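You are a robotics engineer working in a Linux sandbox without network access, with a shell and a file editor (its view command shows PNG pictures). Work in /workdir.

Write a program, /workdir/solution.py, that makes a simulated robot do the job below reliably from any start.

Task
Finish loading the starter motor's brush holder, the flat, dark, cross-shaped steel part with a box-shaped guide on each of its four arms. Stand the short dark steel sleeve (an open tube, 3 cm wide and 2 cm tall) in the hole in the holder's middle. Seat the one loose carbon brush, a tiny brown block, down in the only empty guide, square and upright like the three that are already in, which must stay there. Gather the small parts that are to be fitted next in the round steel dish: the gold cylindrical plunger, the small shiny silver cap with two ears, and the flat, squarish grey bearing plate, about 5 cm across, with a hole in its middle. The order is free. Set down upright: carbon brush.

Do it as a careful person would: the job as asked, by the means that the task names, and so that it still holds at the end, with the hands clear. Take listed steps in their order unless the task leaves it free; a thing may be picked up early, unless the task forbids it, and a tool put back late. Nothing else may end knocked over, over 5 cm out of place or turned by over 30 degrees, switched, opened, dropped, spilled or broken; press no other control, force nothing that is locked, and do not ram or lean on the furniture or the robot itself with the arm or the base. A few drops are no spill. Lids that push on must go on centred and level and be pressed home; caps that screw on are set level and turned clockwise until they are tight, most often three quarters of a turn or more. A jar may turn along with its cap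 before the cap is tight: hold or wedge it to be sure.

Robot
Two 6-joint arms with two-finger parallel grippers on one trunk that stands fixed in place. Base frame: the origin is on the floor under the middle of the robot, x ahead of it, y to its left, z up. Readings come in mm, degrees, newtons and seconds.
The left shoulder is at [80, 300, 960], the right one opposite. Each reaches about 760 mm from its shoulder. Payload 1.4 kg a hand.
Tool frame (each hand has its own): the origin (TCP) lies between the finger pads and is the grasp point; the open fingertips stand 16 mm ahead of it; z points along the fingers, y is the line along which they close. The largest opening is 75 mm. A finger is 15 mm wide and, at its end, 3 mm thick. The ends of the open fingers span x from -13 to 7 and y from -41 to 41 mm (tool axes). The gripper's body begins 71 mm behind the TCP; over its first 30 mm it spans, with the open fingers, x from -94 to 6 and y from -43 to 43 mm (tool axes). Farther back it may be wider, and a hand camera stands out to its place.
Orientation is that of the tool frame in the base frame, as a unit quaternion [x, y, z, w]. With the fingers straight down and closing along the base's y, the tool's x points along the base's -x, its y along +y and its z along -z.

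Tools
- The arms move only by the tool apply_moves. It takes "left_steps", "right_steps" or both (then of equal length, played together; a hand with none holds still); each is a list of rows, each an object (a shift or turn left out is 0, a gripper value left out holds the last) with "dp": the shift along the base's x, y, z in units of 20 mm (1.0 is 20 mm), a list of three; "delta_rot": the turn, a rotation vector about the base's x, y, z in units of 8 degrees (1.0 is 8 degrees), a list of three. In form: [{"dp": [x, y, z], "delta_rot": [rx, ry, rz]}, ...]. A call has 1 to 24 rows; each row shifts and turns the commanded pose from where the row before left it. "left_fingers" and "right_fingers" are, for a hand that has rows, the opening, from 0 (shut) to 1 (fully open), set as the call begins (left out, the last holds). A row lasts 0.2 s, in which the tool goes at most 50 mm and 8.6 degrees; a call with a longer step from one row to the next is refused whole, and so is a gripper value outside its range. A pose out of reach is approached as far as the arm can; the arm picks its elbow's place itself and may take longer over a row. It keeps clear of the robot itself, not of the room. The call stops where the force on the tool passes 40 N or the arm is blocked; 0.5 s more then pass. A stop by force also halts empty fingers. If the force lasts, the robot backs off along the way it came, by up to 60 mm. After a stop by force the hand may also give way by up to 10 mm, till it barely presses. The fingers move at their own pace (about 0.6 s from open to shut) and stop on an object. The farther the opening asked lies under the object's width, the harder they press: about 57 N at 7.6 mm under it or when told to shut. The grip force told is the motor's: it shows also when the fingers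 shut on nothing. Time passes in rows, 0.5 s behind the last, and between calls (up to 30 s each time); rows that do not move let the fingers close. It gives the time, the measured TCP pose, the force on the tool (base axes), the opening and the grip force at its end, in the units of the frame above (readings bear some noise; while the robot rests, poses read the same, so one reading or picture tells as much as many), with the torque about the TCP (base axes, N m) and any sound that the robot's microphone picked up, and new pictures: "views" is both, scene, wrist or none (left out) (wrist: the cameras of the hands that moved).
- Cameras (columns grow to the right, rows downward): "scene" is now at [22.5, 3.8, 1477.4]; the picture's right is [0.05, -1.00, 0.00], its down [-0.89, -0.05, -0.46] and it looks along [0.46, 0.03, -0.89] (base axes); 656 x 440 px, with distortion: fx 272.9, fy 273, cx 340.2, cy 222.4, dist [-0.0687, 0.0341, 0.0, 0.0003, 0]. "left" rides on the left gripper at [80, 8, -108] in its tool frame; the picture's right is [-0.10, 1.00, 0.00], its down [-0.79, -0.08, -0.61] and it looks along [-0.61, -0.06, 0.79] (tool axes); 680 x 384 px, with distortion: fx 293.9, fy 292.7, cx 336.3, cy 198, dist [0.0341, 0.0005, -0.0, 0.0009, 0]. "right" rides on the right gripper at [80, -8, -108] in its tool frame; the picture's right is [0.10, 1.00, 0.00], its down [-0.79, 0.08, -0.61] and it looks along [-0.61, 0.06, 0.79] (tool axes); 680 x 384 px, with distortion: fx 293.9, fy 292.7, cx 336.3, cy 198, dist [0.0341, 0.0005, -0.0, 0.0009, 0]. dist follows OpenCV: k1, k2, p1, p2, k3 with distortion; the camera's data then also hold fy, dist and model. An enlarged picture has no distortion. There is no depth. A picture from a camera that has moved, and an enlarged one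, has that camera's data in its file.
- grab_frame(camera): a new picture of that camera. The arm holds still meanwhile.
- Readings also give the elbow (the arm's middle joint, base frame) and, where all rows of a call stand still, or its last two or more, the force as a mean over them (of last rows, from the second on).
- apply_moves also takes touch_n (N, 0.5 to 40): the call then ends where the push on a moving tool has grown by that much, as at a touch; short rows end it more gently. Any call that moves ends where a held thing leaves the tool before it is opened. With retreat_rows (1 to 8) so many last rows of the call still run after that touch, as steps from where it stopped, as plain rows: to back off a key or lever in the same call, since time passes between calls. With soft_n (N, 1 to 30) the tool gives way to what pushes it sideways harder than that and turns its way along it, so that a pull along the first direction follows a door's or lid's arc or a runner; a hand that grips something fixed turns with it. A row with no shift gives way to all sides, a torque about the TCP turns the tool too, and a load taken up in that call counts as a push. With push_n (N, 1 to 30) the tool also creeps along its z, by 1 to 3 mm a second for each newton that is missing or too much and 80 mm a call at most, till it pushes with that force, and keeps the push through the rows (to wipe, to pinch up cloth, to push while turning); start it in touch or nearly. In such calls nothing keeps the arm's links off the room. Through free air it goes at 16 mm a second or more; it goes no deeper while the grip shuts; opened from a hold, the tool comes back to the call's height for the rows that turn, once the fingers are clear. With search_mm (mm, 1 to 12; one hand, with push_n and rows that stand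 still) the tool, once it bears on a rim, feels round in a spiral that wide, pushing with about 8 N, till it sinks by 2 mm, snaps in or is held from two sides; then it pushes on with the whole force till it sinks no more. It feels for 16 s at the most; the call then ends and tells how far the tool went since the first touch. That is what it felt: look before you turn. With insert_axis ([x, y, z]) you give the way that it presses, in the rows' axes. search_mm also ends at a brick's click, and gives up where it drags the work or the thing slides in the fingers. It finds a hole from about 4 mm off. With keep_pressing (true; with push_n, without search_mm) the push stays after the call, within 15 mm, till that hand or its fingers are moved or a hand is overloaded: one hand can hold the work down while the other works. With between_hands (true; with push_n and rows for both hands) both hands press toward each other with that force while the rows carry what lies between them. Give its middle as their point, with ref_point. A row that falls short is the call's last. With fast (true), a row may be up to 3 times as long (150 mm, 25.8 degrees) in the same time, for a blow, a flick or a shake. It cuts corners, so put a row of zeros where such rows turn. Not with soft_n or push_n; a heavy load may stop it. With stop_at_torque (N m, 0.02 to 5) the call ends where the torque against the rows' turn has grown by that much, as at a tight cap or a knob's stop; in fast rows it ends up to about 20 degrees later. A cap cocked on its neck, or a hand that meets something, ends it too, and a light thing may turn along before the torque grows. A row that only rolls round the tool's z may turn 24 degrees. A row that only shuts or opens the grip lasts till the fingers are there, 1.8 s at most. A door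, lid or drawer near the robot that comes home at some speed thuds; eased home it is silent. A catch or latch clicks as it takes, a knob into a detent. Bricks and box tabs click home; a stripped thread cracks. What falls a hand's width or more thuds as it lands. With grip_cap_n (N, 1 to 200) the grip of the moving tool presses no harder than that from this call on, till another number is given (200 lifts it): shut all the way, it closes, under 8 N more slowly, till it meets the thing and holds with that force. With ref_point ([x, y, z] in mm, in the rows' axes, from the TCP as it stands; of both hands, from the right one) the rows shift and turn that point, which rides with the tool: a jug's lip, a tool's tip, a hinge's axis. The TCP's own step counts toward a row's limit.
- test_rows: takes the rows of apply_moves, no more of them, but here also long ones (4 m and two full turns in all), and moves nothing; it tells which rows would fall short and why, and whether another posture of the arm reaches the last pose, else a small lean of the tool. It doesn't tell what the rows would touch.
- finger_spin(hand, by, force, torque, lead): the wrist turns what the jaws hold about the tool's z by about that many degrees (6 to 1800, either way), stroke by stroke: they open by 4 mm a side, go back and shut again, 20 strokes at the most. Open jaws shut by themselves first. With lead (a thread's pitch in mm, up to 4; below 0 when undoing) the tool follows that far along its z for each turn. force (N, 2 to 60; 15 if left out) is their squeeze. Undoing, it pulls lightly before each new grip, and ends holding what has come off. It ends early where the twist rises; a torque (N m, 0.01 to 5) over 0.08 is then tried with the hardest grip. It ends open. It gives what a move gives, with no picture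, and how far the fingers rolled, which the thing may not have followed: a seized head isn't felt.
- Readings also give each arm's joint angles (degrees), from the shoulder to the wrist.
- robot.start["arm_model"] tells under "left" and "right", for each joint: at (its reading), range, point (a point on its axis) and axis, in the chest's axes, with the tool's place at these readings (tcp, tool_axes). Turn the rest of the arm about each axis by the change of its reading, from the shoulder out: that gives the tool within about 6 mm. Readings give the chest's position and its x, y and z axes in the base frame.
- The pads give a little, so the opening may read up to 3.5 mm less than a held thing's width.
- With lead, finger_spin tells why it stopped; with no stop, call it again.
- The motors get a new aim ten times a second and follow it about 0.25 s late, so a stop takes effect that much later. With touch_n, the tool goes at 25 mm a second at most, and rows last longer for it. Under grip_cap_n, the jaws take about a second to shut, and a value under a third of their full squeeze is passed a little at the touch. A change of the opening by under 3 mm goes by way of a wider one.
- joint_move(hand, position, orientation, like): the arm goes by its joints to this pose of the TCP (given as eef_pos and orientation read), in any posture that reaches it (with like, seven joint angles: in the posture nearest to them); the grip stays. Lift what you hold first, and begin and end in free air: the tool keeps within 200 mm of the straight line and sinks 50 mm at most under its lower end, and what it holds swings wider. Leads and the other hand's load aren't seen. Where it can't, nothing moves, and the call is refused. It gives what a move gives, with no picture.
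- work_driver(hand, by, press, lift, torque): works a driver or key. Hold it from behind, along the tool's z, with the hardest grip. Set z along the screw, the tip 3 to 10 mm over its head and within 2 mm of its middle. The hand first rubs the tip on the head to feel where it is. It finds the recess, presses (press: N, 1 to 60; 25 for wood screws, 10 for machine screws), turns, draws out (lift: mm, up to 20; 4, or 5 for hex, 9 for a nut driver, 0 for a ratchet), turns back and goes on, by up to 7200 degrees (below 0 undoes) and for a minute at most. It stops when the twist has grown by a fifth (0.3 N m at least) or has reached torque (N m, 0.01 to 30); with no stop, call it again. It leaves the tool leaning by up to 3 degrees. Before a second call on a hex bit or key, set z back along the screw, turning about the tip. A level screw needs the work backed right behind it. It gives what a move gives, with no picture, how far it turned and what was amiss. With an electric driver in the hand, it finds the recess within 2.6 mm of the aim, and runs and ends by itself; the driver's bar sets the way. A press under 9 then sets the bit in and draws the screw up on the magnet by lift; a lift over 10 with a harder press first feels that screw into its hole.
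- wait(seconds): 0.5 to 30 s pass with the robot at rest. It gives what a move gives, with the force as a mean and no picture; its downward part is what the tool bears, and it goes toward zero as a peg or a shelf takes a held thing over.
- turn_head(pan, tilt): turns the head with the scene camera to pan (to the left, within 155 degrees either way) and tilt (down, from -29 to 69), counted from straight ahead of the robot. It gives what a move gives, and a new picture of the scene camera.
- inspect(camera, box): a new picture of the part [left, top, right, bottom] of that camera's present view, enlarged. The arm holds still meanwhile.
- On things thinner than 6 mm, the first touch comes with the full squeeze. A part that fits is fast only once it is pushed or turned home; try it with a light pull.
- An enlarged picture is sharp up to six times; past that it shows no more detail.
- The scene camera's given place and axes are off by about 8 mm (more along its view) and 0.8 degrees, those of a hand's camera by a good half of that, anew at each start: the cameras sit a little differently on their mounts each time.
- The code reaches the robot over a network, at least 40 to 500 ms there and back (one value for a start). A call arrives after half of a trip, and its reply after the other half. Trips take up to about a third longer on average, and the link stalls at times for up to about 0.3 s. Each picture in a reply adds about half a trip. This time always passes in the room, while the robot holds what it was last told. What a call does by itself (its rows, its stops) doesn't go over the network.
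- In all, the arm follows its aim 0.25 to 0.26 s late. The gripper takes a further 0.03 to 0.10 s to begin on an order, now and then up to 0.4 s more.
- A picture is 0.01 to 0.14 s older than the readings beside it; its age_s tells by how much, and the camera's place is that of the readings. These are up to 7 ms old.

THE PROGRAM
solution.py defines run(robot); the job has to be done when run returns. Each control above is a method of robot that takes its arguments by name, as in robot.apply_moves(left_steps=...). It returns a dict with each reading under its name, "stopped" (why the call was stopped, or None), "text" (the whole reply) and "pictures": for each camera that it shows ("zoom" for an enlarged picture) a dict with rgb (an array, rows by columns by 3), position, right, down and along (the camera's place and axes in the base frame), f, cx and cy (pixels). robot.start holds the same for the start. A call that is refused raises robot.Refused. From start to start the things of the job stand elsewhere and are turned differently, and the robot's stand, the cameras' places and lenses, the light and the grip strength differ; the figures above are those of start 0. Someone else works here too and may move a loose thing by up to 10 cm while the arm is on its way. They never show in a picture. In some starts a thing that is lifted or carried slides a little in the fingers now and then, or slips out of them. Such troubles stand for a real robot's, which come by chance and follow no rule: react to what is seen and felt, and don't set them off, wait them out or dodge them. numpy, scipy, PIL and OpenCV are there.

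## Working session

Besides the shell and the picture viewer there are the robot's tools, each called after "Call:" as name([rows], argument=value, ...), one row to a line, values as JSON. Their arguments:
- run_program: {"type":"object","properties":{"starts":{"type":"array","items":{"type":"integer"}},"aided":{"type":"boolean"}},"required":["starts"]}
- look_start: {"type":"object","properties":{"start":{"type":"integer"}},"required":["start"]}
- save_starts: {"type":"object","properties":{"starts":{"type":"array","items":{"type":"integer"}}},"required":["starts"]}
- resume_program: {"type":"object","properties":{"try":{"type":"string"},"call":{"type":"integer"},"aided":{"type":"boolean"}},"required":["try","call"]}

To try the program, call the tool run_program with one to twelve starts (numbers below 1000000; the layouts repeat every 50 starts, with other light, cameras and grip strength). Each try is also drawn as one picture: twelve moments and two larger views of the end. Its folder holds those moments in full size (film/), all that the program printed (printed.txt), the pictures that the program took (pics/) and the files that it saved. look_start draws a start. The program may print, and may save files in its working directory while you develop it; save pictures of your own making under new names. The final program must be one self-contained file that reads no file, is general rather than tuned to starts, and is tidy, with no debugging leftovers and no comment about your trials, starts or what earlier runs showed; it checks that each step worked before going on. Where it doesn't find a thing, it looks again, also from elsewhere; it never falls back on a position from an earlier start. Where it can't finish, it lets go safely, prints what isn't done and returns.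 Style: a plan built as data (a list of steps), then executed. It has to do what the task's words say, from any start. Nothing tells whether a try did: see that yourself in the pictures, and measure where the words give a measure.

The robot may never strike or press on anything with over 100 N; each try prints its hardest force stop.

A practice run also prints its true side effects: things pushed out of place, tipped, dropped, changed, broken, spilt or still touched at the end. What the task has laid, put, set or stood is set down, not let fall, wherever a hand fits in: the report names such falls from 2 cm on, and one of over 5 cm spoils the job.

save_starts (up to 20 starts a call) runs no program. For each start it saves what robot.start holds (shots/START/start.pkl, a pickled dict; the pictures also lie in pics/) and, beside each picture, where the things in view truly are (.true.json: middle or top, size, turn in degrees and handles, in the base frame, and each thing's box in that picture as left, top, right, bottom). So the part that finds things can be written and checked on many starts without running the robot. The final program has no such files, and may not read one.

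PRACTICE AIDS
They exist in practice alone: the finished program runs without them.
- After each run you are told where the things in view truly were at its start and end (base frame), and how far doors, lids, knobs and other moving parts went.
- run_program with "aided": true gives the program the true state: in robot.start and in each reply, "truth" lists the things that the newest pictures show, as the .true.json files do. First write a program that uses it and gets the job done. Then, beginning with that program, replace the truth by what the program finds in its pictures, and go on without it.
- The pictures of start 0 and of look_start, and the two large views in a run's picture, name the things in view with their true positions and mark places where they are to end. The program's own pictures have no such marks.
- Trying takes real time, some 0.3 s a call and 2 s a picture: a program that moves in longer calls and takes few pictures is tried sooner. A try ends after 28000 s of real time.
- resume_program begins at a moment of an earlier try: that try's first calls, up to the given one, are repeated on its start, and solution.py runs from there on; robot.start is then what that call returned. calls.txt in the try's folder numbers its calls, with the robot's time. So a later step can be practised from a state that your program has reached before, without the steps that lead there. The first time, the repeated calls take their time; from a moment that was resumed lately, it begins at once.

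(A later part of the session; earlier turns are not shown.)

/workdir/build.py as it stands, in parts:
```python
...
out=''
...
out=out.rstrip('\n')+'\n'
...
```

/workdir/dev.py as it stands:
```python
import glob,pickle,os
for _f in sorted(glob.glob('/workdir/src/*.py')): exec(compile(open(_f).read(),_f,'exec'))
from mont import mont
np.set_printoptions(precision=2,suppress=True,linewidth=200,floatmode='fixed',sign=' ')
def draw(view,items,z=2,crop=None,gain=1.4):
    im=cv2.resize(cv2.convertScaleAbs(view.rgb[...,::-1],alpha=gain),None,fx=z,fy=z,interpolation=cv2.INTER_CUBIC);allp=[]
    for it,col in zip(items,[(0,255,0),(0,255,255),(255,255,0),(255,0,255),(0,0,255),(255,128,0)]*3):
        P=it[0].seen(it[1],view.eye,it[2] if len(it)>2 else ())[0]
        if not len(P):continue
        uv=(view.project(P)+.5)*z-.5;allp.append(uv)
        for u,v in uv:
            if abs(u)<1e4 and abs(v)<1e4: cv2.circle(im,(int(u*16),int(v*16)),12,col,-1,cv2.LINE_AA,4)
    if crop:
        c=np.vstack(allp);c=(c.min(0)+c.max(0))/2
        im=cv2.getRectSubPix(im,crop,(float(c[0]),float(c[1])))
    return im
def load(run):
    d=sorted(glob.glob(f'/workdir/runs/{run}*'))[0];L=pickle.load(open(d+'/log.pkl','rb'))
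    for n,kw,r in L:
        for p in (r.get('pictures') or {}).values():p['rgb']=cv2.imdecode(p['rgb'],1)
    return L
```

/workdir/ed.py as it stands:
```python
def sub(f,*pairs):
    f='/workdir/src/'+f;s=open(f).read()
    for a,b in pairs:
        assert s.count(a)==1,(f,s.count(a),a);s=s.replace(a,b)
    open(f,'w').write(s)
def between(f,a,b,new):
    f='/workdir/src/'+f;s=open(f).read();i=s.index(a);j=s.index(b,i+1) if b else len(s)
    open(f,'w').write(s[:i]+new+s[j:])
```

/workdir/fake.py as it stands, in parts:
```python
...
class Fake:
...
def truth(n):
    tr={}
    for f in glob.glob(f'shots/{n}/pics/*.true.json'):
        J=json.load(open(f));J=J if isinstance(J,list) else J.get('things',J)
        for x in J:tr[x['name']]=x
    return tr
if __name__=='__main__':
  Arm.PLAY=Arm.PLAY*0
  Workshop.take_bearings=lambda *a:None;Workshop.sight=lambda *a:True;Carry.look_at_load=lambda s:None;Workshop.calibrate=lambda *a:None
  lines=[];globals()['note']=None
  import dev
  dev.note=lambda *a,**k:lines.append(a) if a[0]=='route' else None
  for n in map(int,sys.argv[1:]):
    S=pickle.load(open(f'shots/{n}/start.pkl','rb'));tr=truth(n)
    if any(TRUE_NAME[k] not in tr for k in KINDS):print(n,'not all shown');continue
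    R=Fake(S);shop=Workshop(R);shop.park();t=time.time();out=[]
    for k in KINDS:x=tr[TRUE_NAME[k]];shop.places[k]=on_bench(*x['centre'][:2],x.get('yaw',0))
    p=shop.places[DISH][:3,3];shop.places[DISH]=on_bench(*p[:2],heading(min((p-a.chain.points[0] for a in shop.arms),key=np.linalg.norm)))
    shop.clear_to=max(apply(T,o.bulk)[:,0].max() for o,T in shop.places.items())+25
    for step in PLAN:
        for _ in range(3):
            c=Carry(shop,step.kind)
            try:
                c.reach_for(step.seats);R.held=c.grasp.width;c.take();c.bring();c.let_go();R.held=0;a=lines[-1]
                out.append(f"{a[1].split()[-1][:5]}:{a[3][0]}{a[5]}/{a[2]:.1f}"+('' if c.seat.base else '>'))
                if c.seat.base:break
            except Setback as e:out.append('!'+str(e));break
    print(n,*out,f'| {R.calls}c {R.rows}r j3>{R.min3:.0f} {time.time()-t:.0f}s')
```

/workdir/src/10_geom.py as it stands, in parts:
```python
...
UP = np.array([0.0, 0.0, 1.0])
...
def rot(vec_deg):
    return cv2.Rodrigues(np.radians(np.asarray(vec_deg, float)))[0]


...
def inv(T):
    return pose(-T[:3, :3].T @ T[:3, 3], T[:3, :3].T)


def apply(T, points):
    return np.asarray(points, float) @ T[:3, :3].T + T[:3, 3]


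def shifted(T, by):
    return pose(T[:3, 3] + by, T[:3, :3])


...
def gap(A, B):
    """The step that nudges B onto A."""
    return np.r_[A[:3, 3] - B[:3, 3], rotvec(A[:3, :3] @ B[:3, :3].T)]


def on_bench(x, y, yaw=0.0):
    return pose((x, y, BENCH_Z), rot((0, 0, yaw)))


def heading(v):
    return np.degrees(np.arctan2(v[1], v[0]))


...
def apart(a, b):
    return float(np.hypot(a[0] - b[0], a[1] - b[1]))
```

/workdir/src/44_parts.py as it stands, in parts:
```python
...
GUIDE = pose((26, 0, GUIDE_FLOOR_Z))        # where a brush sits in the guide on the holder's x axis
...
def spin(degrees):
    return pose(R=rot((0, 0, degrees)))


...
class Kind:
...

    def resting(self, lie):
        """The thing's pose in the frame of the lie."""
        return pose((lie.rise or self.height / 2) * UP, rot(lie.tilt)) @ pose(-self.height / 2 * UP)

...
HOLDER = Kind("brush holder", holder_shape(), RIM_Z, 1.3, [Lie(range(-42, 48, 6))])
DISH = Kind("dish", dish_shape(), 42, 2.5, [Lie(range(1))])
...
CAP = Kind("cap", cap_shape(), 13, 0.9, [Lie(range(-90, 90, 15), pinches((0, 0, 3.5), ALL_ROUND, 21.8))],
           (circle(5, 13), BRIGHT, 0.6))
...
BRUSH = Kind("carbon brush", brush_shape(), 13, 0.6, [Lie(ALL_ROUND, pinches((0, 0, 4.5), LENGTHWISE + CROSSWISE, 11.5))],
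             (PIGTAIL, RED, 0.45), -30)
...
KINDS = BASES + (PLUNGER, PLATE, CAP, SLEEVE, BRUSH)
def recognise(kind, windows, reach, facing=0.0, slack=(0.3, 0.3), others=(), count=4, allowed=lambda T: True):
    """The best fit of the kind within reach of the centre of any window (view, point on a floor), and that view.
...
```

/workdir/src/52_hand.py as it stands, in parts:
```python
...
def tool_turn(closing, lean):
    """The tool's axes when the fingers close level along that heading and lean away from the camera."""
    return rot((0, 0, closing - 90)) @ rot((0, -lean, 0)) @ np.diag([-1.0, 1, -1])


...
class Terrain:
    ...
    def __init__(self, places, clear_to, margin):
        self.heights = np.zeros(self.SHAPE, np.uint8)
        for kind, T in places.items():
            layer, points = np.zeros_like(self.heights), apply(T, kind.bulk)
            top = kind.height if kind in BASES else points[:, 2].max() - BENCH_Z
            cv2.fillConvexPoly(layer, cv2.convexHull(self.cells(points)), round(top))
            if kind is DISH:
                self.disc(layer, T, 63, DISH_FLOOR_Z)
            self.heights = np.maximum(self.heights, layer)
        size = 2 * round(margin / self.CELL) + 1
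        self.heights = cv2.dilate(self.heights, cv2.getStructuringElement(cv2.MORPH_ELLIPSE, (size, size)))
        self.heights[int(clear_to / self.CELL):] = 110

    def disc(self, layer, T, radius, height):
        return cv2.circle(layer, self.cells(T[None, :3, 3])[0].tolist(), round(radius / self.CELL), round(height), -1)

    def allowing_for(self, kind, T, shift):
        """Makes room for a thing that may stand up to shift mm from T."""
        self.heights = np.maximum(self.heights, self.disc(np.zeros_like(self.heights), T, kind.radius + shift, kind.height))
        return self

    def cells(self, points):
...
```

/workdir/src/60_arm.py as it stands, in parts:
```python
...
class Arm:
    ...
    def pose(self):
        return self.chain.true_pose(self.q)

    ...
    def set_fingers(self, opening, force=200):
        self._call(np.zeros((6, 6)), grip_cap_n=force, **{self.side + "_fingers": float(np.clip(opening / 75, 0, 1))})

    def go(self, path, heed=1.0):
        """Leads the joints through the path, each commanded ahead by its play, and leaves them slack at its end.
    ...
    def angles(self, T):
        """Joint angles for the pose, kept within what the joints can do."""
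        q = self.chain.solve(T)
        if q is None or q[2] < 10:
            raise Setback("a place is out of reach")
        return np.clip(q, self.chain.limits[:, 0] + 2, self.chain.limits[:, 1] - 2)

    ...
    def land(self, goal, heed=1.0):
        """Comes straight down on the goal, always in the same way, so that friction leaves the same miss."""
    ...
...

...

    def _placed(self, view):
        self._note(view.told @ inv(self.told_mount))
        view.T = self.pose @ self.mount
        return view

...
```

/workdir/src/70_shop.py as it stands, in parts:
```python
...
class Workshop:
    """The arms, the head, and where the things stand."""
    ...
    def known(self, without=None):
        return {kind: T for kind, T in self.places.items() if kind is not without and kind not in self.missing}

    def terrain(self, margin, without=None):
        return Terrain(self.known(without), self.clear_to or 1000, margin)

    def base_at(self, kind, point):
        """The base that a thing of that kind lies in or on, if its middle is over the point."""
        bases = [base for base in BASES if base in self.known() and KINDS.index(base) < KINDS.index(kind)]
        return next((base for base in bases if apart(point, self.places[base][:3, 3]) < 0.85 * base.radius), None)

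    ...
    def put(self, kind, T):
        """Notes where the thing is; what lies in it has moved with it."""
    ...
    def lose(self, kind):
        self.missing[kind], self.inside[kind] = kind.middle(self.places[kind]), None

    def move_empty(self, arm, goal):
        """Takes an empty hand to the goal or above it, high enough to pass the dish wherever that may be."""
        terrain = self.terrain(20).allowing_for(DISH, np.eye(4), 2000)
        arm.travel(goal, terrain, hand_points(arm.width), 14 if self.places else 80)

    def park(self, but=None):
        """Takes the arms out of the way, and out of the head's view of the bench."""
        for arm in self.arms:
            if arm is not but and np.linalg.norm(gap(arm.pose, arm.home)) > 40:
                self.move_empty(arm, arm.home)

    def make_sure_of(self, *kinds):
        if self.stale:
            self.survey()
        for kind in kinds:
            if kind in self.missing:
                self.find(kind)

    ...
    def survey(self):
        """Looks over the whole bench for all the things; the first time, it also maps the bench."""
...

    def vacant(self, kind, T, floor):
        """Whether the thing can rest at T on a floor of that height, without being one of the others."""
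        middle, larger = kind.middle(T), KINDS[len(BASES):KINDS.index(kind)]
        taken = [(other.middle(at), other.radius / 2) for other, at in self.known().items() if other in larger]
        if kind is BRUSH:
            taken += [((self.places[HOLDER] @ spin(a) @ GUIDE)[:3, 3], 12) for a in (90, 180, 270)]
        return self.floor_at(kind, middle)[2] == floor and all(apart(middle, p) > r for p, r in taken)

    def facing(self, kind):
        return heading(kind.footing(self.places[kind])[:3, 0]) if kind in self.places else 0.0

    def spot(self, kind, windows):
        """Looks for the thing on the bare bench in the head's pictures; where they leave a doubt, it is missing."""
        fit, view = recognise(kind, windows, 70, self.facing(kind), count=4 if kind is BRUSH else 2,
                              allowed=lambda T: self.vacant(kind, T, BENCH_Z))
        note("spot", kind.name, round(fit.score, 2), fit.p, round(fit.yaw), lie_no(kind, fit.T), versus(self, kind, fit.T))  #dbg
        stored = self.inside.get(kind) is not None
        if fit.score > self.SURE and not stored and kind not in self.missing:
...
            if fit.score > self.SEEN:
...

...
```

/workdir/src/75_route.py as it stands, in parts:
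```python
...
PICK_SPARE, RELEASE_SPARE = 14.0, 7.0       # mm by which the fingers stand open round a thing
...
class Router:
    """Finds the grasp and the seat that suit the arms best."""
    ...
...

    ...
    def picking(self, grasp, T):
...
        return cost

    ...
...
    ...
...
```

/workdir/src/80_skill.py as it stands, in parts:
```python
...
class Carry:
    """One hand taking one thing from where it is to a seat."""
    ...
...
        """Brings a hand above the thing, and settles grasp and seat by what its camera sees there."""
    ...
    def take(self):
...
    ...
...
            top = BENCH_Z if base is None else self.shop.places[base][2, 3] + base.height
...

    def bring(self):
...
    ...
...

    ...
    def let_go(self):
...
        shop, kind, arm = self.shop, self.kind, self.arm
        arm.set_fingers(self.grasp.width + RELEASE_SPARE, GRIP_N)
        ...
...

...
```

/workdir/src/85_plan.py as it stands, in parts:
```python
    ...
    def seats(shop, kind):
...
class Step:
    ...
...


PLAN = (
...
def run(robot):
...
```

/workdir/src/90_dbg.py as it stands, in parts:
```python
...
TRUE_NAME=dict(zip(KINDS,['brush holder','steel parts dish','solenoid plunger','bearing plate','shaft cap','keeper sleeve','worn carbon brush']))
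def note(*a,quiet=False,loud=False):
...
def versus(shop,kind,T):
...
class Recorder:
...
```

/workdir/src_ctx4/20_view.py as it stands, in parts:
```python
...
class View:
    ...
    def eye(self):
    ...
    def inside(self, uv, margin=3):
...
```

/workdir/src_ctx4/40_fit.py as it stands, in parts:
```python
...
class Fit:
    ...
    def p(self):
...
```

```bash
            self.put(kind, self.oriented(kind, view, fit.T))
        elif fit.score > self.SURE or not stored:
            self.places.setdefault(kind, fit.T if fit.score else on_bench(*self.TILES[1]))
            self.lose(kind)
            if fit.score > self.SEEN:
                self.missing[kind] = fit.p

    def oriented(self, kind, view, T):
        """The pose with the holder's x toward its empty guide, or a dish's x away from the nearer arm."""
        if kind is HOLDER and self.inside.get(BRUSH) is not HOLDER:
            return min((T @ spin(a) for a in (0, 90, 180, 270)),
                       key=lambda T: max(BRUSH.tint(view, T @ GUIDE @ spin(a)) for a in (0, 90, 180, 270)))
        if kind is DISH and DISH not in self.inside.values():
            return on_bench(*T[:2, 3], heading(min((T[:3, 3] - arm.chain.points[0] for arm in self.arms), key=np.linalg.norm)))
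        return T

    # ---- with a hand's camera

    def ready(self, arm):
        """Clears the bench for this arm. The first time, it finds the camera's place on the hand and the arm's errors."""
        self.park(but=arm)
        if not arm.calibrated:
            x, side = np.clip(self.places[HOLDER][0, 3] - 90, 370, 490), np.sign(arm.home[1, 3])
            for y, closing in ((330, 90), (170, 90 + 40 * side)):
                self.move_empty(arm, pose((x, y * side, BENCH_Z + 85), tool_turn(closing, 0)))
                arm.calibrated = arm.calibrated or arm.find_fingertips() > 0.35
                self.take_bearings(arm)

    def take_bearings(self, arm):
        """Learns where the hand truly is from the bench's pattern."""
        view = arm.frame()
        mask = np.zeros(view.size[::-1], np.uint8)
        mask[6:-6, 8:-8] = 1
        hand = hand_points(arm.width)
        covered = [apply(arm.pose, hand[hand[:, 0] < 20])]
        covered += [apply(T, kind.bulk * (1.1, 1.1, 1)) for kind, T in self.places.items()]
        for points in covered:
            points = points[apply(inv(view.T), points)[:, 2] > 10]
            if len(points) > 2:
                cv2.fillConvexPoly(mask, cv2.convexHull(np.clip(view.project(points), -5e3, 5e3).astype(np.int32)), 0)
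        T = arm.pose
        found = self.map.locate(view, mask, T[:3, 3], arm.chain.covariance(arm.q))
        if found is not None:
            arm.chain.learn(arm.q, nudged(T, found[0]), found[1])
        note("  bearings", arm.side[0], *((gap(arm.pose, T), np.round(self.map.stats)) if found else ("FAILED",)))  #dbg

    def hiding(self, arm, kind):
        """What may hide the thing from that hand's camera."""
        return [arm.fingers()] + [(other.shape, T) for other, T in self.known(without=kind).items()
                                  if apart(T[:3, 3], arm.pose[:3, 3]) < other.radius + 120]

    def close_look(self, arm, kind, T, reach, slack=(1.0, 0.3)):
        """Fits the thing in a close-up, within reach mm of T."""
        view, footing, others = arm.close_up(kind.middle(T), 1.7 * (kind.radius + reach)), kind.footing(T), self.hiding(arm, kind)
        fit, _ = recognise(kind, [(view, footing[:3, 3])], reach, heading(footing[:3, 0]), slack, others)
        note("  sight", kind.name, round(fit.score, 2), round(fit.shown), gap(fit.T, T), lie_no(kind, fit.T), versus(self, kind, fit.T))  #dbg
        show(view, kind.name, (kind.shape, fit.T if fit.score else T, others))  #dbg
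        return fit

    def sight(self, arm, kind, reach, slack=(1.0, 0.3)):
        """Finds just where the thing is, within reach mm of where it should be."""
        fit = self.close_look(arm, kind, self.places[kind], reach, slack)
        if fit.score < self.SEEN:
            self.lose(kind)
            raise Setback(f"the {kind.name} is not where it should be")
        self.put(kind, fit.T)

    def look_down_on(self, spot):
        """Brings the camera of a hand as straight above the spot as may be. Gives that arm, or None."""
        terrain, hand, best = self.terrain(20), hand_points(75), (np.inf, None, None)
        for arm, closing, lean in product(self.arms, range(0, 360, 30), (-30, -10, 10, 30)):
            R = tool_turn(closing, lean)
            ray = R @ rot((0, -8, 0)) @ arm.mount[:3, 2]
            T = pose(spot + 75 * ray / ray[2], R)
            cost = arm.chain.strain(T) + lean / 30
            if cost < best[0] and terrain.clearance(apply(T, hand)) > 14:
                best = cost, arm, T
        _, arm, T = best
        if arm is not None:
            self.ready(arm)
            arm.set_fingers(75)
            self.move_empty(arm, T)
            self.take_bearings(arm)
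        return arm

    def find(self, kind):
        """Searches with the hands' cameras: the likely spots first, then the whole bench."""
        last = kind.middle(self.places[kind])
        spots = [self.missing[kind], last] + [self.places[base][:3, 3] for base in BASES[::-1] if kind not in BASES]
        spots += sorted(product(np.arange(340, self.clear_to, 140), range(-420, 421, 140)), key=lambda p: apart(p, last))
        searched = []
        for spot in (self.floor_at(kind, p) for p in spots):
            if any(apart(spot, p) < 30 and spot[2] == p[2] for p in searched):
                continue
            searched.append(spot)
            arm = self.look_down_on(spot)
            if arm is None:
                continue
            view = arm.close_up(spot, 150 + 2 * kind.radius)
            windows = [(view, spot + (dx, dy, 0)) for dx, dy in product((-48, 0, 48), repeat=2)]
            fit, _ = recognise(kind, windows, 27, self.facing(kind), (2, 1), self.hiding(arm, kind), 2,
                               lambda T: self.vacant(kind, T, spot[2]))
            note(" search", kind.name, spot, round(fit.score, 2), fit.p)  #dbg
            show(view, "search " + kind.name, (kind.shape, fit.T))  #dbg
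            if fit.score > 0.8 * self.SEEN:
                fit = self.close_look(arm, kind, fit.T, 6)
                if fit.score > (self.SEEN + self.SURE) / 2:
                    self.put(kind, self.oriented(kind, view, fit.T))
                    return
        raise DeadEnd(f"the {kind.name} is not to be found")
''')
sub('44_parts.py',
('RIM_Z, GUIDE_FLOOR_Z, GUIDE_RADIUS, DISH_FLOOR_Z = 13, 3, 26, 13\n','RIM_Z, GUIDE_FLOOR_Z, DISH_FLOOR_Z = 13, 3, 13\nGUIDE = pose((26, 0, GUIDE_FLOOR_Z))        # where a brush sits in the guide on the holder\'s x axis\n'))
open('src/75_route.py','w').write('''
# ---------------------------------------------------------------- choosing how to hold a thing and where to put it

PICK_SPARE, RELEASE_SPARE = 14.0, 7.0       # mm by which the fingers stand open round a thing
LEANS = (-35, -30, -20, -10, 0, 10, 20, 30, 37, 42, 46, 49)


@dataclass
class Grasp:
    arm: Arm
    tool: np.ndarray        # the tool's pose in the thing's frame
    width: float
    cost: float


@dataclass
class Seat:
    """A pose for a thing, in the frame of its base (None for the bench)."""
    base: Kind
    offset: np.ndarray
    cost: float = 0.0

    def place(self, places):
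        return self.offset if self.base is None else places[self.base] @ self.offset


def over_rim(tool, holder):
    """The tool's pose, raised till the fingertips stay above the holder's guides."""
    return shifted(tool, max(holder[2, 3] + RIM_Z - apply(tool, TIP_CORNERS)[:, 2].min(), 0) * UP)


class Router:
    """Finds the grasp and the seat that suit the arms best."""

    def __init__(self, shop, kind):
        self.shop, self.kind, self.T = shop, kind, shop.places[kind]
        self.terrain, self.lie = shop.terrain(4, without=kind), kind.lie(self.T)
        self.hand = cache(hand_points)

    def grasps(self, lie, stride=1):
        to_thing = inv(self.kind.resting(lie))
        return [Grasp(arm, to_thing @ pinching(point, closing, lean), width, ((lean - self.kind.lean) / 45) ** 2)
                for arm in self.shop.arms for point, closing, width in lie.pinches[::stride] for lean in LEANS]

    def strain(self, grasp, tool, spare):
        strain = grasp.arm.chain.strain(tool)
        if strain < np.inf and self.terrain.clearance(apply(tool, self.hand(grasp.width + spare))) < -2.5:
            return np.inf
        return strain

    def picking(self, grasp, T):
        tool = T @ grasp.tool
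        cost = self.strain(grasp, tool, PICK_SPARE)
        if cost < np.inf:
            sight_line = np.linspace(self.kind.middle(T), apply(tool, grasp.arm.mount[:3, 3]) + 40 * UP, 12)[2:]
            cost += 1.5 * (self.terrain.clearance(sight_line) < 0)
        return cost

    def placing(self, grasp, seat):
        T = seat.place(self.shop.places)
        tool, cost = T @ grasp.tool, seat.cost
        if seat.base is HOLDER:
            tool = over_rim(tool, self.shop.places[HOLDER])
            along, across = tool[:3, 1] @ self.shop.places[HOLDER][:3, :2]
            # Fingers hold the brush across its guide, where the fit is tight, and the sleeve between the guides.
            cost += 2 * abs(along) if self.kind is BRUSH else 1.5 * (along ** 2 - across ** 2) ** 2
        return cost + self.strain(grasp, tool, RELEASE_SPARE)

    def best_pair(self, priced, seats, turning=0.6):
        """The least cost, and its grasp and seat, from (cost, grasp) pairs; turning is the cost of a half turn."""
        fees = [turning * (np.linalg.norm(gap(seat.place(self.shop.places), self.T)[3:]) / 180) ** 2 for seat in seats]
        pairs = [(price + fee, grasp, seat) for price, grasp in priced for fee, seat in zip(fees, seats)]
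        best = np.inf, None, None
        for price, grasp, seat in sorted(pairs, key=lambda pair: pair[0] + pair[2].cost):
            if price + seat.cost >= best[0] - 0.1:
                break
            cost = price + self.placing(grasp, seat)
            if cost < best[0]:
                best = cost, grasp, seat
        return best

    def route(self, seats, tried):
        """A grasp and one of the seats; or a seat on the bench, if it is better to take the thing anew from there.

        Grasps like the tried ones count as worse."""
        picks = []
        for grasp in self.grasps(self.lie):
            detour = np.linalg.norm(gap(self.T @ grasp.tool, grasp.arm.pose)[3:]) / 100
            alike = [other.arm is grasp.arm and np.linalg.norm(gap(other.tool, grasp.tool)[3:]) < 16 for other in tried]
            picks.append((grasp.cost + self.picking(grasp, self.T) + 0.3 * min(detour, 1) + 0.4 * sum(alike), grasp))
        picks = sorted((pick for pick in picks if pick[0] < np.inf), key=lambda pick: pick[0])
        if not picks:
            raise DeadEnd(f"no hand gets at the {self.kind.name}")
        best = self.best_pair(picks, seats)
        if best[0] > 2.4:
            best = min(best, self.relay(picks, seats), key=lambda route: route[0])
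        if best[0] == np.inf:
            raise DeadEnd(f"no hand gets the {self.kind.name} to its place")
        note("route", self.kind.name, round(best[0], 2), best[1].arm.side, "lean", round(np.degrees(np.arcsin(-(self.T @ best[1].tool)[2, 0]))), "closing", round(heading((self.T @ best[1].tool)[:3, 1])), best[2].base and best[2].base.name, best[2].offset[:3, 3], round(heading(best[2].offset[:3, 0])))  #dbg
        return best[1:]

    def relay(self, picks, seats):
        """The best way to a seat on the bench, with the cost of the way on from there."""
        seconds = self.grasps(self.lie, 6 if len(self.lie.pinches) > 4 else 1)
        seconds = sorted(((self.best_pair([(grasp.cost, grasp)], seats, 0)[0], grasp) for grasp in seconds), key=lambda s: s[0])
        firsts = [(price - grasp.cost, grasp) for price, grasp in picks[:4] + picks[4::max(len(picks) // 6, 1)]]
        best = np.inf, None, None
        for seat in self.bench_seats(self.kind.resting(self.lie)):
            onward = 1.2 + min(price + self.picking(grasp, seat.offset) for price, grasp in seconds[:5])
            if onward + seat.cost < best[0]:
                cost, grasp, _ = self.best_pair(firsts, [seat])
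                if onward + cost < best[0]:
                    best = onward + cost, grasp, seat
        return best

    def bench_seats(self, rest):
        """Free places among the things for this one to rest so, the nearest first."""
        spots = np.array([T[:2, 3] for T in self.shop.places.values()])
        hull, here = ConvexHull(spots, qhull_options="QJ").equations, self.T[:2, 3]
        terrain = self.shop.terrain(self.kind.radius + 22, without=self.kind)
        for base in set(BASES) & set(self.shop.missing):
            terrain.allowing_for(base, self.shop.places[base], 120)
        grid = product(*(np.arange(lo, hi, 35) for lo, hi in zip(spots.min(0), spots.max(0))))
        free = [p for p in grid if (hull @ (*p, 1)).max() < 25 and terrain.clearance(np.array([(*p, BENCH_Z)])) >= 0]
        return [Seat(None, on_bench(*p, yaw) @ rest, apart(p, here) / 600)
                for p in sorted(free, key=lambda p: apart(p, here)) for yaw in range(0, 360, 30)]
''')
sub('10_geom.py',('from itertools','from functools import cache\nfrom itertools'))
open('src/80_skill.py','w').write('''
# ---------------------------------------------------------------- picking up and setting down

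GRIP_N, SQUEEZE = 20, 7.0       # the grip's force, and by how many mm the fingers are told to shut beyond the thing


class Carry:
    """One hand taking one thing from where it is to a seat."""

    def __init__(self, shop, kind):
        self.shop, self.kind = shop, kind
        self.grasp = self.arm = self.seat = None
        self.hold = None        # the thing's pose in the tool frame, while it is held

    def reach_for(self, seats, tried):
        """Brings a hand above the thing, and settles grasp and seat by what its camera sees there."""
        shop, kind = self.shop, self.kind
        for _ in range(4):
            self.grasp, self.seat = Router(shop, kind).route(seats(shop, kind), tried)
            self.arm = arm = self.grasp.arm
            shop.ready(arm)
            arm.set_fingers(self.grasp.width + PICK_SPARE)
            planned = shop.places[kind]
            shop.move_empty(arm, shifted(planned @ self.grasp.tool, 50 * UP))
            shop.take_bearings(arm)
            shop.sight(arm, kind, 14)
            router = Router(shop, kind)
            cost = router.picking(self.grasp, router.T) + router.placing(self.grasp, self.seat)
            if cost < np.inf and np.linalg.norm(gap(router.T, planned)[3:]) < 15:
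                return
        raise Setback(f"the {kind.name} looks different each time")

    def take(self):
        """Comes down round the thing, grips it and lifts it."""
        shop, kind, arm, grasp = self.shop, self.kind, self.arm, self.grasp
        hover = kind.height + 6
        arm.land(shifted(shop.places[kind] @ grasp.tool, (hover + 4) * UP))
        shop.take_bearings(arm)
        before = shop.places[kind]
        shop.sight(arm, kind, 6)
        if np.linalg.norm(gap(shop.places[kind], before)[3:]) > 15:
            shop.places[kind] = shifted(before, kind.middle(shop.places[kind]) - kind.middle(before))
        goal = shop.places[kind] @ grasp.tool
        on_floor = apply(goal, TIP_CORNERS)[:, 2].min() < kind.footing(shop.places[kind])[2, 3] + 1
        if not arm.settle_on(goal, hover, 3.5 * on_floor, (2.5, 0.9 if self.seat.base is HOLDER else 1.6)):
            raise Setback(f"the fingers don't get down round the {kind.name}")
        arm.set_fingers(grasp.width + 1.5, GRIP_N)
        arm.set_fingers(grasp.width - SQUEEZE, GRIP_N)
        note("  width", arm.width, grasp.width)  #dbg
        if not -3 < arm.width - grasp.width < 2:
            raise Setback(f"the {kind.name} is not properly between the fingers")
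        # The pads have centred the thing and turned it flat against them.
        planned = inv(grasp.tool)
        self.hold = nudged(planned, gap(inv(arm.pose) @ shop.places[kind], planned) * (1, 0, 1, 0, 1, 0))
        shop.inside[kind] = None
        arm.rise(20)
        self.look_at_load()

    def gripping(self):
        return self.hold is not None and self.arm.width > self.grasp.width - SQUEEZE + 3

    def look_at_load(self):
        """Finds how the thing now sits in the fingers."""
        kind, arm = self.kind, self.arm
        if not self.gripping():
            raise Setback(f"the {kind.name} has slipped out")
        T, others = arm.pose @ self.hold, [arm.fingers()]
        view = arm.close_up(kind.middle(T), 2 * kind.radius + 14)
        closing, along = arm.pose[:3, 1], unit(np.cross(arm.pose[:3, 1], UP))
        axes = np.array([along, np.cross(UP, along), UP]).T

        def best_of(shifts, drops, swings, slack):
            starts = [nudged(T, np.r_[shift * along - drop * UP, swing * closing]) for shift, drop, swing in product(shifts, drops, swings)]
            return max((fit_shape(view, kind.shape, start, slack, kind.grain * np.array([2, 1.4, 1, 0.7, 0.5]), others, T, axes)
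                        for start in starts), key=lambda fit: fit.score)

        fit = best_of((0, -1.5, 1.5, -3, 3), (0,), (0,), (3, 1, 0.7, 0.4, 1.5, 0.4))
        if fit.score < 0.5:
            slid = best_of((0, -3, 3, -6, 6), (0, 3), (0, -12, 12, -25, 25), (6, 1, 3, 0.5, 20, 0.5))
            note("  slid?", round(fit.score, 2), round(slid.score, 2), gap(inv(arm.pose) @ slid.T, self.hold))  #dbg
            fit = slid if slid.score > fit.score + 0.1 else fit
        note("  load", kind.name, round(fit.score, 2), round(fit.shown), gap(inv(arm.pose) @ fit.T, self.hold), arm.width, versus(self.shop, kind, fit.T))  #dbg
        show(view, "held " + kind.name, (kind.shape, fit.T, others))  #dbg
        if fit.score > self.shop.SEEN:
            self.hold = inv(arm.pose) @ fit.T
        self.shop.places[kind] = arm.pose @ self.hold
        swing = np.linalg.norm(gap(self.hold, inv(self.grasp.tool))[3:])
        if self.seat.base is HOLDER and (fit.score < self.shop.SEEN or swing > 10):
            raise Setback(f"the {kind.name} sits askew in the fingers")

    def goal(self, lift=None):
        """The tool's pose with the thing on its seat, or lift mm above the top of its base."""
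        T, base = self.seat.place(self.shop.places), self.seat.base
        if lift is not None:
            top = BENCH_Z if base is None else self.shop.places[base][2, 3] + base.height
            T = shifted(T, (top + lift - self.kind.footing(T)[2, 3]) * UP)
        return T @ inv(self.hold)

    def bring(self):
        """Carries the thing above its seat, high enough to pass the seat's base even if that has been moved."""
        shop, kind, arm, base = self.shop, self.kind, self.arm, self.seat.base
        terrain = shop.terrain(14, without=kind)
        for roaming in set(BASES) & {base, *shop.missing}:
            terrain.allowing_for(roaming, shop.places[roaming], 110)
        arm.travel(self.goal(14), terrain, np.vstack([hand_points(arm.width), apply(self.hold, kind.bulk)]), 12)
        if base is not None:
            self.look_at_seat(14)

    def look_at_seat(self, reach):
        self.look_at_load()
        self.shop.take_bearings(self.arm)
        self.shop.places[self.kind] = self.arm.pose @ self.hold
        self.shop.sight(self.arm, self.seat.base, reach)

    def set_down(self):
        if self.seat.base is HOLDER:
            return self.insert()
        goal = self.goal()
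        if not self.arm.settle_on(goal, 18, 2.5, (5, 3.5)) and gap(self.arm.pose, goal)[2] > 14:
            raise Setback(f"the {self.kind.name} doesn't get down to its place")

    def insert(self):
        """Lines the thing up over the holder and lowers it in; where it catches, lifts it and lines it up anew."""
        shop, kind, arm = self.shop, self.kind, self.arm
        for _ in range(8):
            arm.land(self.goal(6))
            self.look_at_seat(4)
            for attempt in range(2, 7):
                arm.land(self.goal(6), 1 / attempt)
                note("  hover miss", gap(arm.pose, self.goal(6)))  #dbg
                if apart(arm.pose[:3, 3], self.goal()[:3, 3]) < 0.8:
                    break
            arm.land(self.goal(-6), 0)
            note("  entry miss", gap(arm.pose, self.goal(-6)))  #dbg
            if gap(arm.pose, self.goal(0))[2] > -1.8 or apart(arm.pose[:3, 3], self.goal()[:3, 3]) > 1.5:
                continue
            arm.press_down(shifted(over_rim(self.goal(), shop.places[HOLDER]), -2 * UP))
            note("  insert miss", gap(arm.pose, self.goal()))  #dbg
            self.look_at_seat(4)
            miss = gap(arm.pose @ self.hold, self.seat.place(shop.places))
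            across, rise = np.hypot(*miss[:2]), miss[2]
            note("  seen miss", miss)  #dbg
            if (across < 1.8 and rise < 7.5) if kind is BRUSH else (across < 1.8 and rise < 1.8) or (across < 1.1 and rise < 5):
                return
        raise Setback(f"the {kind.name} doesn't go in")

    def let_go(self):
        """Opens the fingers and draws the hand up."""
        shop, kind, arm = self.shop, self.kind, self.arm
        arm.set_fingers(self.grasp.width + RELEASE_SPARE, GRIP_N)
        T, self.hold = arm.pose @ self.hold, None
        shop.put(kind, kind.settled(T, shop.floor_at(kind, kind.middle(T))[2]))
        arm.rise(50)

    def look_at_result(self):
        self.shop.take_bearings(self.arm)
        if self.seat.base is HOLDER:
            self.shop.sight(self.arm, HOLDER, 4)
            self.shop.sight(self.arm, self.kind, 5, (1.5, 4 if self.kind is SLEEVE else 1))
        else:
            self.shop.sight(self.arm, self.kind, 14, (2.5, 1))

    def give_up(self):
        """Leaves the hand empty and raised; what it still holds is set down on the bench."""
        for _ in range(3 if self.arm else 0):
            with suppress(Setback):
                self.arm.rest()
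                if self.gripping():
                    self.put_aside()
                else:
                    self.withdraw()
                return
        if self.gripping():
            with suppress(Setback):
                self.arm.press_down(shifted(self.arm.pose, (BENCH_Z - (self.arm.pose @ self.hold)[2, 3]) * UP))
            with suppress(Setback):
                self.withdraw()

    def put_aside(self):
        shop, kind, arm = self.shop, self.kind, self.arm
        arm.rise(max(BENCH_Z + 27 - (arm.pose @ self.hold)[2, 3], 0))
        shop.places[kind] = arm.pose @ self.hold
        router, grasp = Router(shop, kind), replace(self.grasp, tool=inv(self.hold))
        _, _, self.seat = router.best_pair([(0, grasp)], router.bench_seats(kind.resting(router.lie)))
        if self.seat is None:
            raise DeadEnd(f"there is no room for the {kind.name} on the bench")
        self.bring()
        self.set_down()
        self.let_go()

    def withdraw(self):
        if self.hold is not None:
            self.shop.places[self.kind], self.hold = self.arm.pose @ self.hold, None
            self.shop.lose(self.kind)
        if self.arm.width < self.grasp.width + RELEASE_SPARE - 2:
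            self.arm.set_fingers(self.grasp.width + RELEASE_SPARE, GRIP_N)
        self.arm.rise(max(BENCH_Z + 70 - self.arm.pose[2, 3], 0))
''')
sub('10_geom.py',('from dataclasses import dataclass','from contextlib import suppress\nfrom dataclasses import dataclass, replace'))
sub('60_arm.py',('''    def settle_on(self''','''    def press_down(self, goal):
        """Goes on down to the goal's height from where a landing has left it, without a run-up."""
        start, depth = self.pose, self.pose[2, 3] - goal[2, 3]
        path = [self.angles(shifted(start, -z * UP)) for z in np.linspace(0, depth, 2 + int(abs(depth) / 3))[1:]]
        if depth > 2.5:
            offset, self.aim = self.aim - self.q, self.aim
            self.go(path + path[-1:] * 2, 0)

    def settle_on(self'''))
open('src/85_plan.py','w').write('''
# ---------------------------------------------------------------- the job

def guide_seats(shop, kind):
    return [Seat(HOLDER, GUIDE @ spin(a)) for a in (0, 180)]


def bore_seats(shop, kind):
    return [Seat(HOLDER, spin(a)) for a in ALL_ROUND]


def dish_seats(slot):
    """Free places on the dish's floor, as near to the slot as may be."""
    def seats(shop, kind):
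        terrain, rest, found = shop.terrain(3, without=kind), kind.resting(kind.lie(shop.places[kind])), []
        spots = sorted((p for p in product(range(-32, 33, 4), repeat=2) if np.hypot(*p) < 34), key=lambda p: apart(p, slot))
        body = np.vstack([apply(rest, kind.bulk * (share, share, 1)) for share in (0.3, 0.6, 1.0)]) * (1, 1, 0)
        for yaw in range(0, 360, 20):
            for spot in spots:
                footing = pose((*spot, DISH_FLOOR_Z)) @ spin(yaw)
                if terrain.clearance(apply(shop.places[DISH] @ footing, body)) > -3:
                    found.append(Seat(DISH, footing @ rest, apart(spot, slot) / 20))
                    break
        return found
    return seats


def in_dish(T):
    return np.hypot(*T[:2, 3]) < 50


def in_guide(T):
    along, across, rise = np.abs(gap(T, GUIDE)[:3])
    return along < 4 and across < 2.5 and rise < 3 and angle_between(T[:3, 2], UP) < 8 and abs(wrap(heading(T[:3, 0]), 90)) < 12


def in_bore(T):
    return np.hypot(*T[:2, 3]) < 2.1 and T[2, 3] < 2.2 and angle_between(T[:3, 2], UP) < 3.5


@dataclass(eq=False)
class Step:
    words: str
    kind: Kind
    base: Kind
    seats: callable         # gives the poses in the base that the thing may be set down in
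    test: callable          # tells from its pose in the base's frame whether it is in its place

    def done(self, shop):
        if shop.inside.get(self.kind) is not self.base or self.base in shop.missing:
            return False
        note("  test", self.kind.name, gap(inv(shop.places[self.base]) @ shop.places[self.kind], np.eye(4)))  #dbg
        return self.test(inv(shop.places[self.base]) @ shop.places[self.kind])


PLAN = (
    Step("lay the bearing plate in the dish", PLATE, DISH, dish_seats((-22, -17)), in_dish),
    Step("lay the cap in the dish", CAP, DISH, dish_seats((30, -14)), in_dish),
    Step("lay the plunger in the dish", PLUNGER, DISH, dish_seats((0, 31)), in_dish),
    Step("seat the carbon brush in the empty guide", BRUSH, HOLDER, guide_seats, in_guide),
    Step("stand the sleeve in the holder's middle", SLEEVE, HOLDER, bore_seats, in_bore),
)
ROUNDS, ATTEMPTS = 3, 7


def carry_out(shop, step):
    """Works at the step till it is seen to be done, or no way is left."""
    tried = []
    for _ in range(ATTEMPTS):
        carry = Carry(shop, step.kind)
        try:
            shop.make_sure_of(step.base, step.kind)
            if step.done(shop):
                return
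            checkpoint(shop)  #dbg
            carry.reach_for(step.seats, tried)
            carry.take()
            carry.bring()
            carry.set_down()
            carry.let_go()
            carry.look_at_result()
        except Setback as trouble:
            print(f"{step.words}: {trouble}")
            note("SETBACK", step.words, trouble)  #dbg
            tried += [carry.grasp] if carry.grasp else []
            carry.give_up()
            shop.stale = True
            if isinstance(trouble, DeadEnd):
                return


def run(robot):
    robot = Recorder(robot)  #dbg
    shop = Workshop(robot)
    for _ in range(ROUNDS):
        for step in PLAN:
            carry_out(shop, step)
        with suppress(Setback):
            shop.survey()
        if all(step.done(shop) for step in PLAN):
            print("All steps are done.")
            return
    for step in PLAN:
        if not step.done(shop):
            print(f"Not done: {step.words}.")
''')
sub('90_dbg.py',('def versus(','def lie_no(kind,T):\n    k=kind.lies.index(kind.lie(T));return f"LIE{k}" if k else ""\ndef versus('),
("head=(shop.head_pose,shop.head_error,shop.clear_to))","head=(shop.head_pose,shop.head_error,shop.clear_to),inside={k.name:b and b.name for k,b in shop.inside.items()})"),
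("    return shop","    N={k.name:k for k in KINDS};shop.inside={N[k]:N.get(b) for k,b in c.get('inside',{}).items()};shop.stale=False\n    return shop"),
("    if not DBG['on']: return\n    im=","    if not DBG['on']: return\n    DBG['views'].append((DBG['n'],tag,view.T,items[0][1],[o[1] for o in items[0][2]] if len(items[0])>2 else []))\n    im="),
("DBG.update(on=True,","DBG.update(on=True,views=[],"),
("pickle.dump(DBG['log'],open('log.pkl','wb'))","pickle.dump(DBG['log'],open('log.pkl','wb'));pickle.dump(DBG['views'],open('views.pkl','wb'))"))
E
python /tmp/p.py && python build.py
```

```text
1790 lines
```

```bash
cd /workdir && cat > /tmp/p.py <<'E'
from ed import *
between('60_arm.py','    def press_down(self','    def _placed(self','''    def press_down(self, goal):
        """Goes on down to the goal from where a landing has left it, without a run-up."""
        depth = self.pose[2, 3] - goal[2, 3]
        if depth > 2.5:
            path = [self.angles(shifted(goal, z * UP)) for z in np.linspace(depth, 0, 2 + int(depth / 3))[1:]]
            self.go(path + path[-1:] * 2, 0)

    def settle_on(self, goal, hover, press, near, tries):
        """Lands on the goal, or press mm below it, till the miss is near enough (mm across, mm up or down).

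        Landings in free air, hover mm higher, teach it the friction's share. Tells whether it got there."""
        for attempt in range(1, tries + 1):
            heed = max(1 / attempt, 0.35)
            if press or attempt == 1:
                self.land(shifted(goal, hover * UP), heed)
            self.land(shifted(goal, -press * UP), 0 if press else min(heed, 0.5))
            miss = gap(self.pose, goal)
            note("  settle miss", miss)  #dbg
            if np.hypot(*miss[:2]) < near[0] and -press - near[1] < miss[2] < near[1]:
                return True
        return False

''')
sub('52_hand.py',('''    def allowing_for(self, kind, T, shift):
        """Makes room for a thing that may stand up to shift mm from T."""
        self.heights = np.maximum(self.heights, self.disc(np.zeros_like(self.heights), T, kind.radius + shift, kind.height))
        return self
''','''    def raise_to(self, heights):
        self.heights = np.maximum(self.heights, heights)

    def allow_for(self, kind, T, shift):
        """Makes room for a thing that may stand up to shift mm from T."""
        self.raise_to(self.disc(np.zeros_like(self.heights), T, kind.radius + shift, kind.height))
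'''),('            self.heights = np.maximum(self.heights, layer)\n','            self.raise_to(layer)\n'))
sub('75_route.py',('allowing_for','allow_for'))
sub('80_skill.py',('allowing_for','allow_for'),
('(2.5, 0.9 if self.seat.base is HOLDER else 1.6)):','(2.5, 0.9 if self.seat.base is HOLDER else 1.6), 10):'),
('(5, 3.5)) and','(5, 3.5), 3) and'),
('''        if self.arm.width < self.grasp.width + RELEASE_SPARE - 2:
            self.arm.set_fingers(self.grasp.width + RELEASE_SPARE, GRIP_N)
''','''        self.arm.set_fingers(self.grasp.width + PICK_SPARE, GRIP_N)
'''))
sub('70_shop.py',
('''        terrain = self.terrain(20).allowing_for(DISH, np.eye(4), 2000)
''','''        terrain = self.terrain(20)
        terrain.raise_to(DISH.height)
'''),
('''            R = tool_turn(closing, lean)
            ray = R @ rot((0, -8, 0)) @ arm.mount[:3, 2]
            T = pose(spot + 75 * ray / ray[2], R)
''','''            R = tool_turn(closing, lean)
            ray = rot((0, 10, 0)) @ arm.mount[:3, 2]        # passes over the fingertips
            T = pose(spot - R @ (arm.mount[:3, 3] + 215 * ray), R)
'''),
('lambda T: self.vacant(kind, T, spot[2]))','lambda T: self.vacant(kind, T, self.base_at(kind, spot)))'))
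between('70_shop.py','    def vacant(self','    def facing(','''    def vacant(self, kind, T, base):
        """Whether the thing can lie at T, in that base or on the bare bench, without being one of the larger things."""
        middle = kind.middle(T)
        taken = [(other, at) for other, at in self.known(without=base).items() if KINDS.index(other) < KINDS.index(kind)]
        if kind is BRUSH:
            taken += [(CAP, self.places[HOLDER] @ spin(a) @ GUIDE) for a in (90, 180, 270)]
        return self.base_at(kind, middle) is base and not any(other.covers(at, middle) for other, at in taken)

''')
sub('70_shop.py',('(CAP, self.places[HOLDER] @ spin(a) @ GUIDE)','(BRUSH, self.places[HOLDER] @ spin(a) @ GUIDE)'))
between('70_shop.py','    def spot(self','    def oriented(','''    def spot(self, kind, windows):
        """Looks for the thing on the bare bench in the head's pictures; where they leave a doubt, it is missing."""
        fit, view = recognise(kind, windows, 70, self.facing(kind), count=4 if kind is BRUSH else 2,
                              allowed=lambda T: self.vacant(kind, T, None))
        note("spot", kind.name, round(fit.score, 2), fit.p, round(fit.yaw), lie_no(kind, fit.T), versus(self, kind, fit.T))  #dbg
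        stored = self.inside.get(kind) is not None
        as_before = kind in self.places and apart(fit.p, self.places[kind][:3, 3]) < 15
        credible = fit.score > self.SEEN and kind not in self.missing if as_before else fit.score > self.SURE
        if credible and not stored:
            self.put(kind, self.oriented(kind, view, fit.T))
        elif credible or not stored:
            self.places.setdefault(kind, fit.T if fit.score else on_bench(*self.TILES[1]))
            self.lose(kind)
            if fit.score > self.SEEN:
                self.missing[kind] = fit.p

''')
sub('44_parts.py',('''    def resting(self, lie):''','''    def covers(self, T, point):
        """Whether the point lies over the thing, or within a few mm of it."""
        return np.hypot(*(apply(inv(T), point)[:2] / (self.bulk[:, :2].max(0) + 2))) < 1

    def resting(self, lie):'''))
between('85_plan.py','def run(robot):',None,'''def run(robot):
    robot = Recorder(robot)  #dbg
    shop = Workshop(robot)
    for _ in range(ROUNDS):
        for step in PLAN:
            carry_out(shop, step)
        with suppress(Setback):
            shop.survey()
            shop.make_sure_of(*KINDS)
        undone = [step.words for step in PLAN if not step.done(shop)]
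        if not undone:
            break
    with suppress(Setback):
        shop.park()
    print("Not done: " + "; ".join(undone) if undone else "All steps are done.")
''')
E
python /tmp/p.py && python build.py && python - <<'E'
s=open('/workdir/fake.py').read()
s=s[:s.index("if __name__")]+'''if __name__=='__main__':
  Arm.PLAY=Arm.PLAY*0
  Workshop.take_bearings=lambda *a:None;Workshop.sight=lambda *a:True;Carry.look_at_load=lambda s:None
  Carry.insert=lambda s:s.arm.land(s.goal(-3))
  lines=[]
  import dev
  dev.note=lambda *a,**k:lines.append(a) if a[0]=='route' else None
  for n in map(int,sys.argv[1:]):
    S=pickle.load(open(f'shots/{n}/start.pkl','rb'));tr=truth(n)
    if any(TRUE_NAME[k] not in tr for k in KINDS):print(n,'not all shown');continue
    R=Fake(S);shop=Workshop(R);shop.park();t=time.time();out=[]
    for a in shop.arms:a.calibrated=True
    for k in KINDS:x=tr[TRUE_NAME[k]];T=on_bench(*x['centre'][:2],x.get('yaw',0));shop.put(k,shop.oriented(k,None,T) if k is DISH else T)
    for step in PLAN:
        for _ in range(3):
            c=Carry(shop,step.kind)
            try:
                c.reach_for(step.seats,[]);R.held=c.grasp.width;c.take();c.bring();c.set_down();R.held=0;c.let_go();a=lines[-1]
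                out.append(f"{a[1].split()[-1][:5]}:{a[3][0]}{a[5]}/{a[2]:.1f}"+('' if c.seat.base else '>'))
                if c.seat.base:break
            except Setback as e:out.append('!'+str(e));break
    print(n,*out,f'| {R.calls}c j3>{R.min3:.0f} {time.time()-t:.0f}s',all(s.done(shop) for s in PLAN))
'''
open('/workdir/fake.py','w').write(s)
E
nproc; for i in 0 1 2 3 4 5; do (OMP_NUM_THREADS=1 python fake.py $(seq $i 6 29) > /tmp/f$i.txt 2>&1 &) ; done; sleep 100; cat /tmp/f?.txt | sort -n | cut -c1-170
```

```text
1798 lines
2
0 plate:l0/0.3 cap:r46/1.4 plung:l20/0.3 brush:r-20/0.5 sleev:r-20/0.4 | 72c j3>56 6s True
1 plate:l37/1.2 cap:r49/2.8> cap:l37/1.2 plung:l37/1.1 brush:r46/2.7> brush:r-35/1.3 sleev:r30/2.1 | 104c j3>38 7s True
2 plate:l20/0.5 cap:l30/0.9 plung:l20/0.6 brush:r-30/0.5 sleev:r-35/0.8 | 68c j3>47 3s True
3 plate:l30/0.9 cap:r42/1.3 plung:l30/0.8 brush:r0/1.1 sleev:r-30/0.5 | 75c j3>44 5s True
4 not all shown
5 plate:l20/0.5 cap:r30/0.7 plung:l30/0.9 brush:r-10/0.5 sleev:r-30/0.4 | 73c j3>53 6s True
6 plate:l20/0.6 cap:l46/1.5 plung:l30/0.9 brush:r-10/0.7 sleev:l37/2.3 | 70c j3>44 4s True
7 plate:l20/0.6 cap:r49/1.6 plung:l30/0.9 brush:r0/1.1 sleev:r-30/0.5 | 75c j3>42 5s True
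8 plate:l30/1.4 cap:r49/2.9> cap:l42/1.3 plung:l30/1.4 brush:r10/2.2> brush:r-35/1.2 sleev:l49/2.8> sleev:r-35/1.4 | 118c j3>39 10s True
9 plate:l37/3.3 cap:r42/1.2 plung:l37/0.9 brush:r-30/0.4 sleev:r-35/1.1 | 76c j3>27 6s True
10 plate:l10/0.4 cap:l30/0.7 plung:l20/0.5 brush:r-35/0.5 sleev:r-30/0.5 | 69c j3>57 5s True
11 plate:l10/0.5 cap:l30/0.8 plung:l20/0.4 brush:r-30/0.3 sleev:r-30/0.4 | 66c j3>52 4s True
12 plate:l10/0.2 cap:l49/1.6 plung:l10/0.5 brush:r0/0.8 sleev:r-20/0.3 | 68c j3>54 4s True
13 plate:l20/0.4 cap:l37/0.9 plung:l20/0.7 brush:r-35/0.8 sleev:r-35/1.3 | 70c j3>47 4s True
14 plate:l20/0.4 cap:r30/1.0 plung:l20/0.9 brush:r0/0.9 sleev:r-30/0.3 | 73c j3>46 4s True
15 plate:l10/0.3 cap:r37/1.1 plung:l20/0.5 brush:r-35/0.9 sleev:r-30/0.7 | 74c j3>50 5s True
16 plate:l20/0.4 cap:r37/1.0 plung:l20/0.5 brush:r20/1.5 sleev:r-30/0.4 | 74c j3>57 4s True
17 plate:l30/0.8 cap:r49/3.0> cap:l37/1.0 plung:l30/1.0 brush:r-35/1.5 sleev:r30/2.0 | 90c j3>39 6s True
18 plate:l20/0.6 cap:r49/1.6 plung:l30/0.9 brush:r-35/0.5 sleev:r-30/0.5 | 76c j3>46 3s True
19 plate:l10/0.4 cap:l20/0.5 plung:l20/0.6 brush:r-35/0.5 sleev:r-30/0.5 | 68c j3>48 3s True
20 plate:l20/0.9 cap:r49/1.6 plung:l30/0.9 brush:r-30/0.5 sleev:r-30/0.5 | 74c j3>50 4s True
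21 plate:l20/0.7 cap:l49/1.6 plung:l30/0.7 brush:r-35/0.6 sleev:r-35/0.8 | 69c j3>47 2s True
22 plate:l0/0.3 cap:r37/1.0 plung:l0/0.5 brush:r-35/1.0 sleev:r-30/0.4 | 75c j3>60 5s True
23 not all shown
24 plate:l10/0.4 cap:l37/1.1 plung:l20/0.3 brush:r30/2.1 sleev:r-35/0.8 | 67c j3>47 3s True
25 plate:l10/0.5 cap:r42/1.2 plung:l30/0.7 brush:r0/0.9 sleev:r-20/0.2 | 69c j3>52 2s True
26 not all shown
27 plate:l30/1.2 !no hand gets the cap to its place plung:l30/1.3 brush:r42/2.5> brush:r-35/1.6 sleev:r37/2.2 | 74c j3>39 2s False
28 plate:l20/0.8 cap:r49/1.6 plung:l30/0.9 brush:r-10/0.9 sleev:r-30/0.5 | 76c j3>47 5s True
29 not all shown
```

```bash
cd /workdir && cat > /tmp/a.py <<'E'
from fake import *
n=27;S=pickle.load(open(f'shots/{n}/start.pkl','rb'));tr=truth(n)
R=Fake(S);shop=Workshop(R);shop.park()
for k in KINDS:x=tr[TRUE_NAME[k]];T=on_bench(*x['centre'][:2],x.get('yaw',0));shop.put(k,shop.oriented(k,None,T) if k is DISH else T);print(k.name,T[:2,3])
r=Router(shop,CAP);seats=PLAN[1].seats(shop,CAP)
picks=[(r.picking(g,r.T),g) for g in r.grasps(r.lie)];picks=[p for p in picks if p[0]<np.inf]
for c,g in picks:print(round(c,2),g.arm.side,round(g.cost,2),round(heading((r.T@g.tool)[:3,1])))
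sec=sorted(((r.best_pair([(g.cost,g)],seats,0)[0],g) for g in r.grasps(r.lie,6)),key=lambda s:s[0])
print([(round(c,2),g.arm.side) for c,g in sec[:8]]);print(len(seats))
B=r.bench_seats(np.eye(4));print(len(B)//12)
for s in B[::12]:
    ss=[b for b in B if apart(b.offset[:3,3],s.offset[:3,3])<1]
    a=r.best_pair(picks,ss)[0];b=min(r.picking(g,b.offset) for c,g in sec[:5] for b in ss)
    if a<9 and b<9:print(s.offset[:2,3],round(a,2),round(b,2))
E
python /tmp/a.py | head -50
```

```text
brush holder [ 570.00 -100.00]
dish [ 611.00  106.00]
plunger [ 478.00   62.00]
bearing plate [ 542.00  303.00]
cap [669.00 -72.00]
sleeve [572.00 -24.00]
carbon brush [ 581.00 -201.00]
1.14 right 1.19 79
0.57 right 1.04 94
0.19 right 1.19 94
2.0 right 0.87 109
0.31 right 1.04 109
0.11 right 1.19 109
0.46 right 1.04 124
0.16 right 1.19 124
0.68 right 1.19 139
[(np.float64(1.08), 'left'), (np.float64(1.08), 'left'), (np.float64(1.09), 'left'), (np.float64(1.09), 'left'), (np.float64(1.21), 'left'), (np.float64(1.22), 'left'), (np.float64(1.24), 'left'), (np.float64(1.24), 'left')]
18
7
[ 478.00  149.00] 0.65 0.0
[ 513.00  184.00] 0.95 0.0
```

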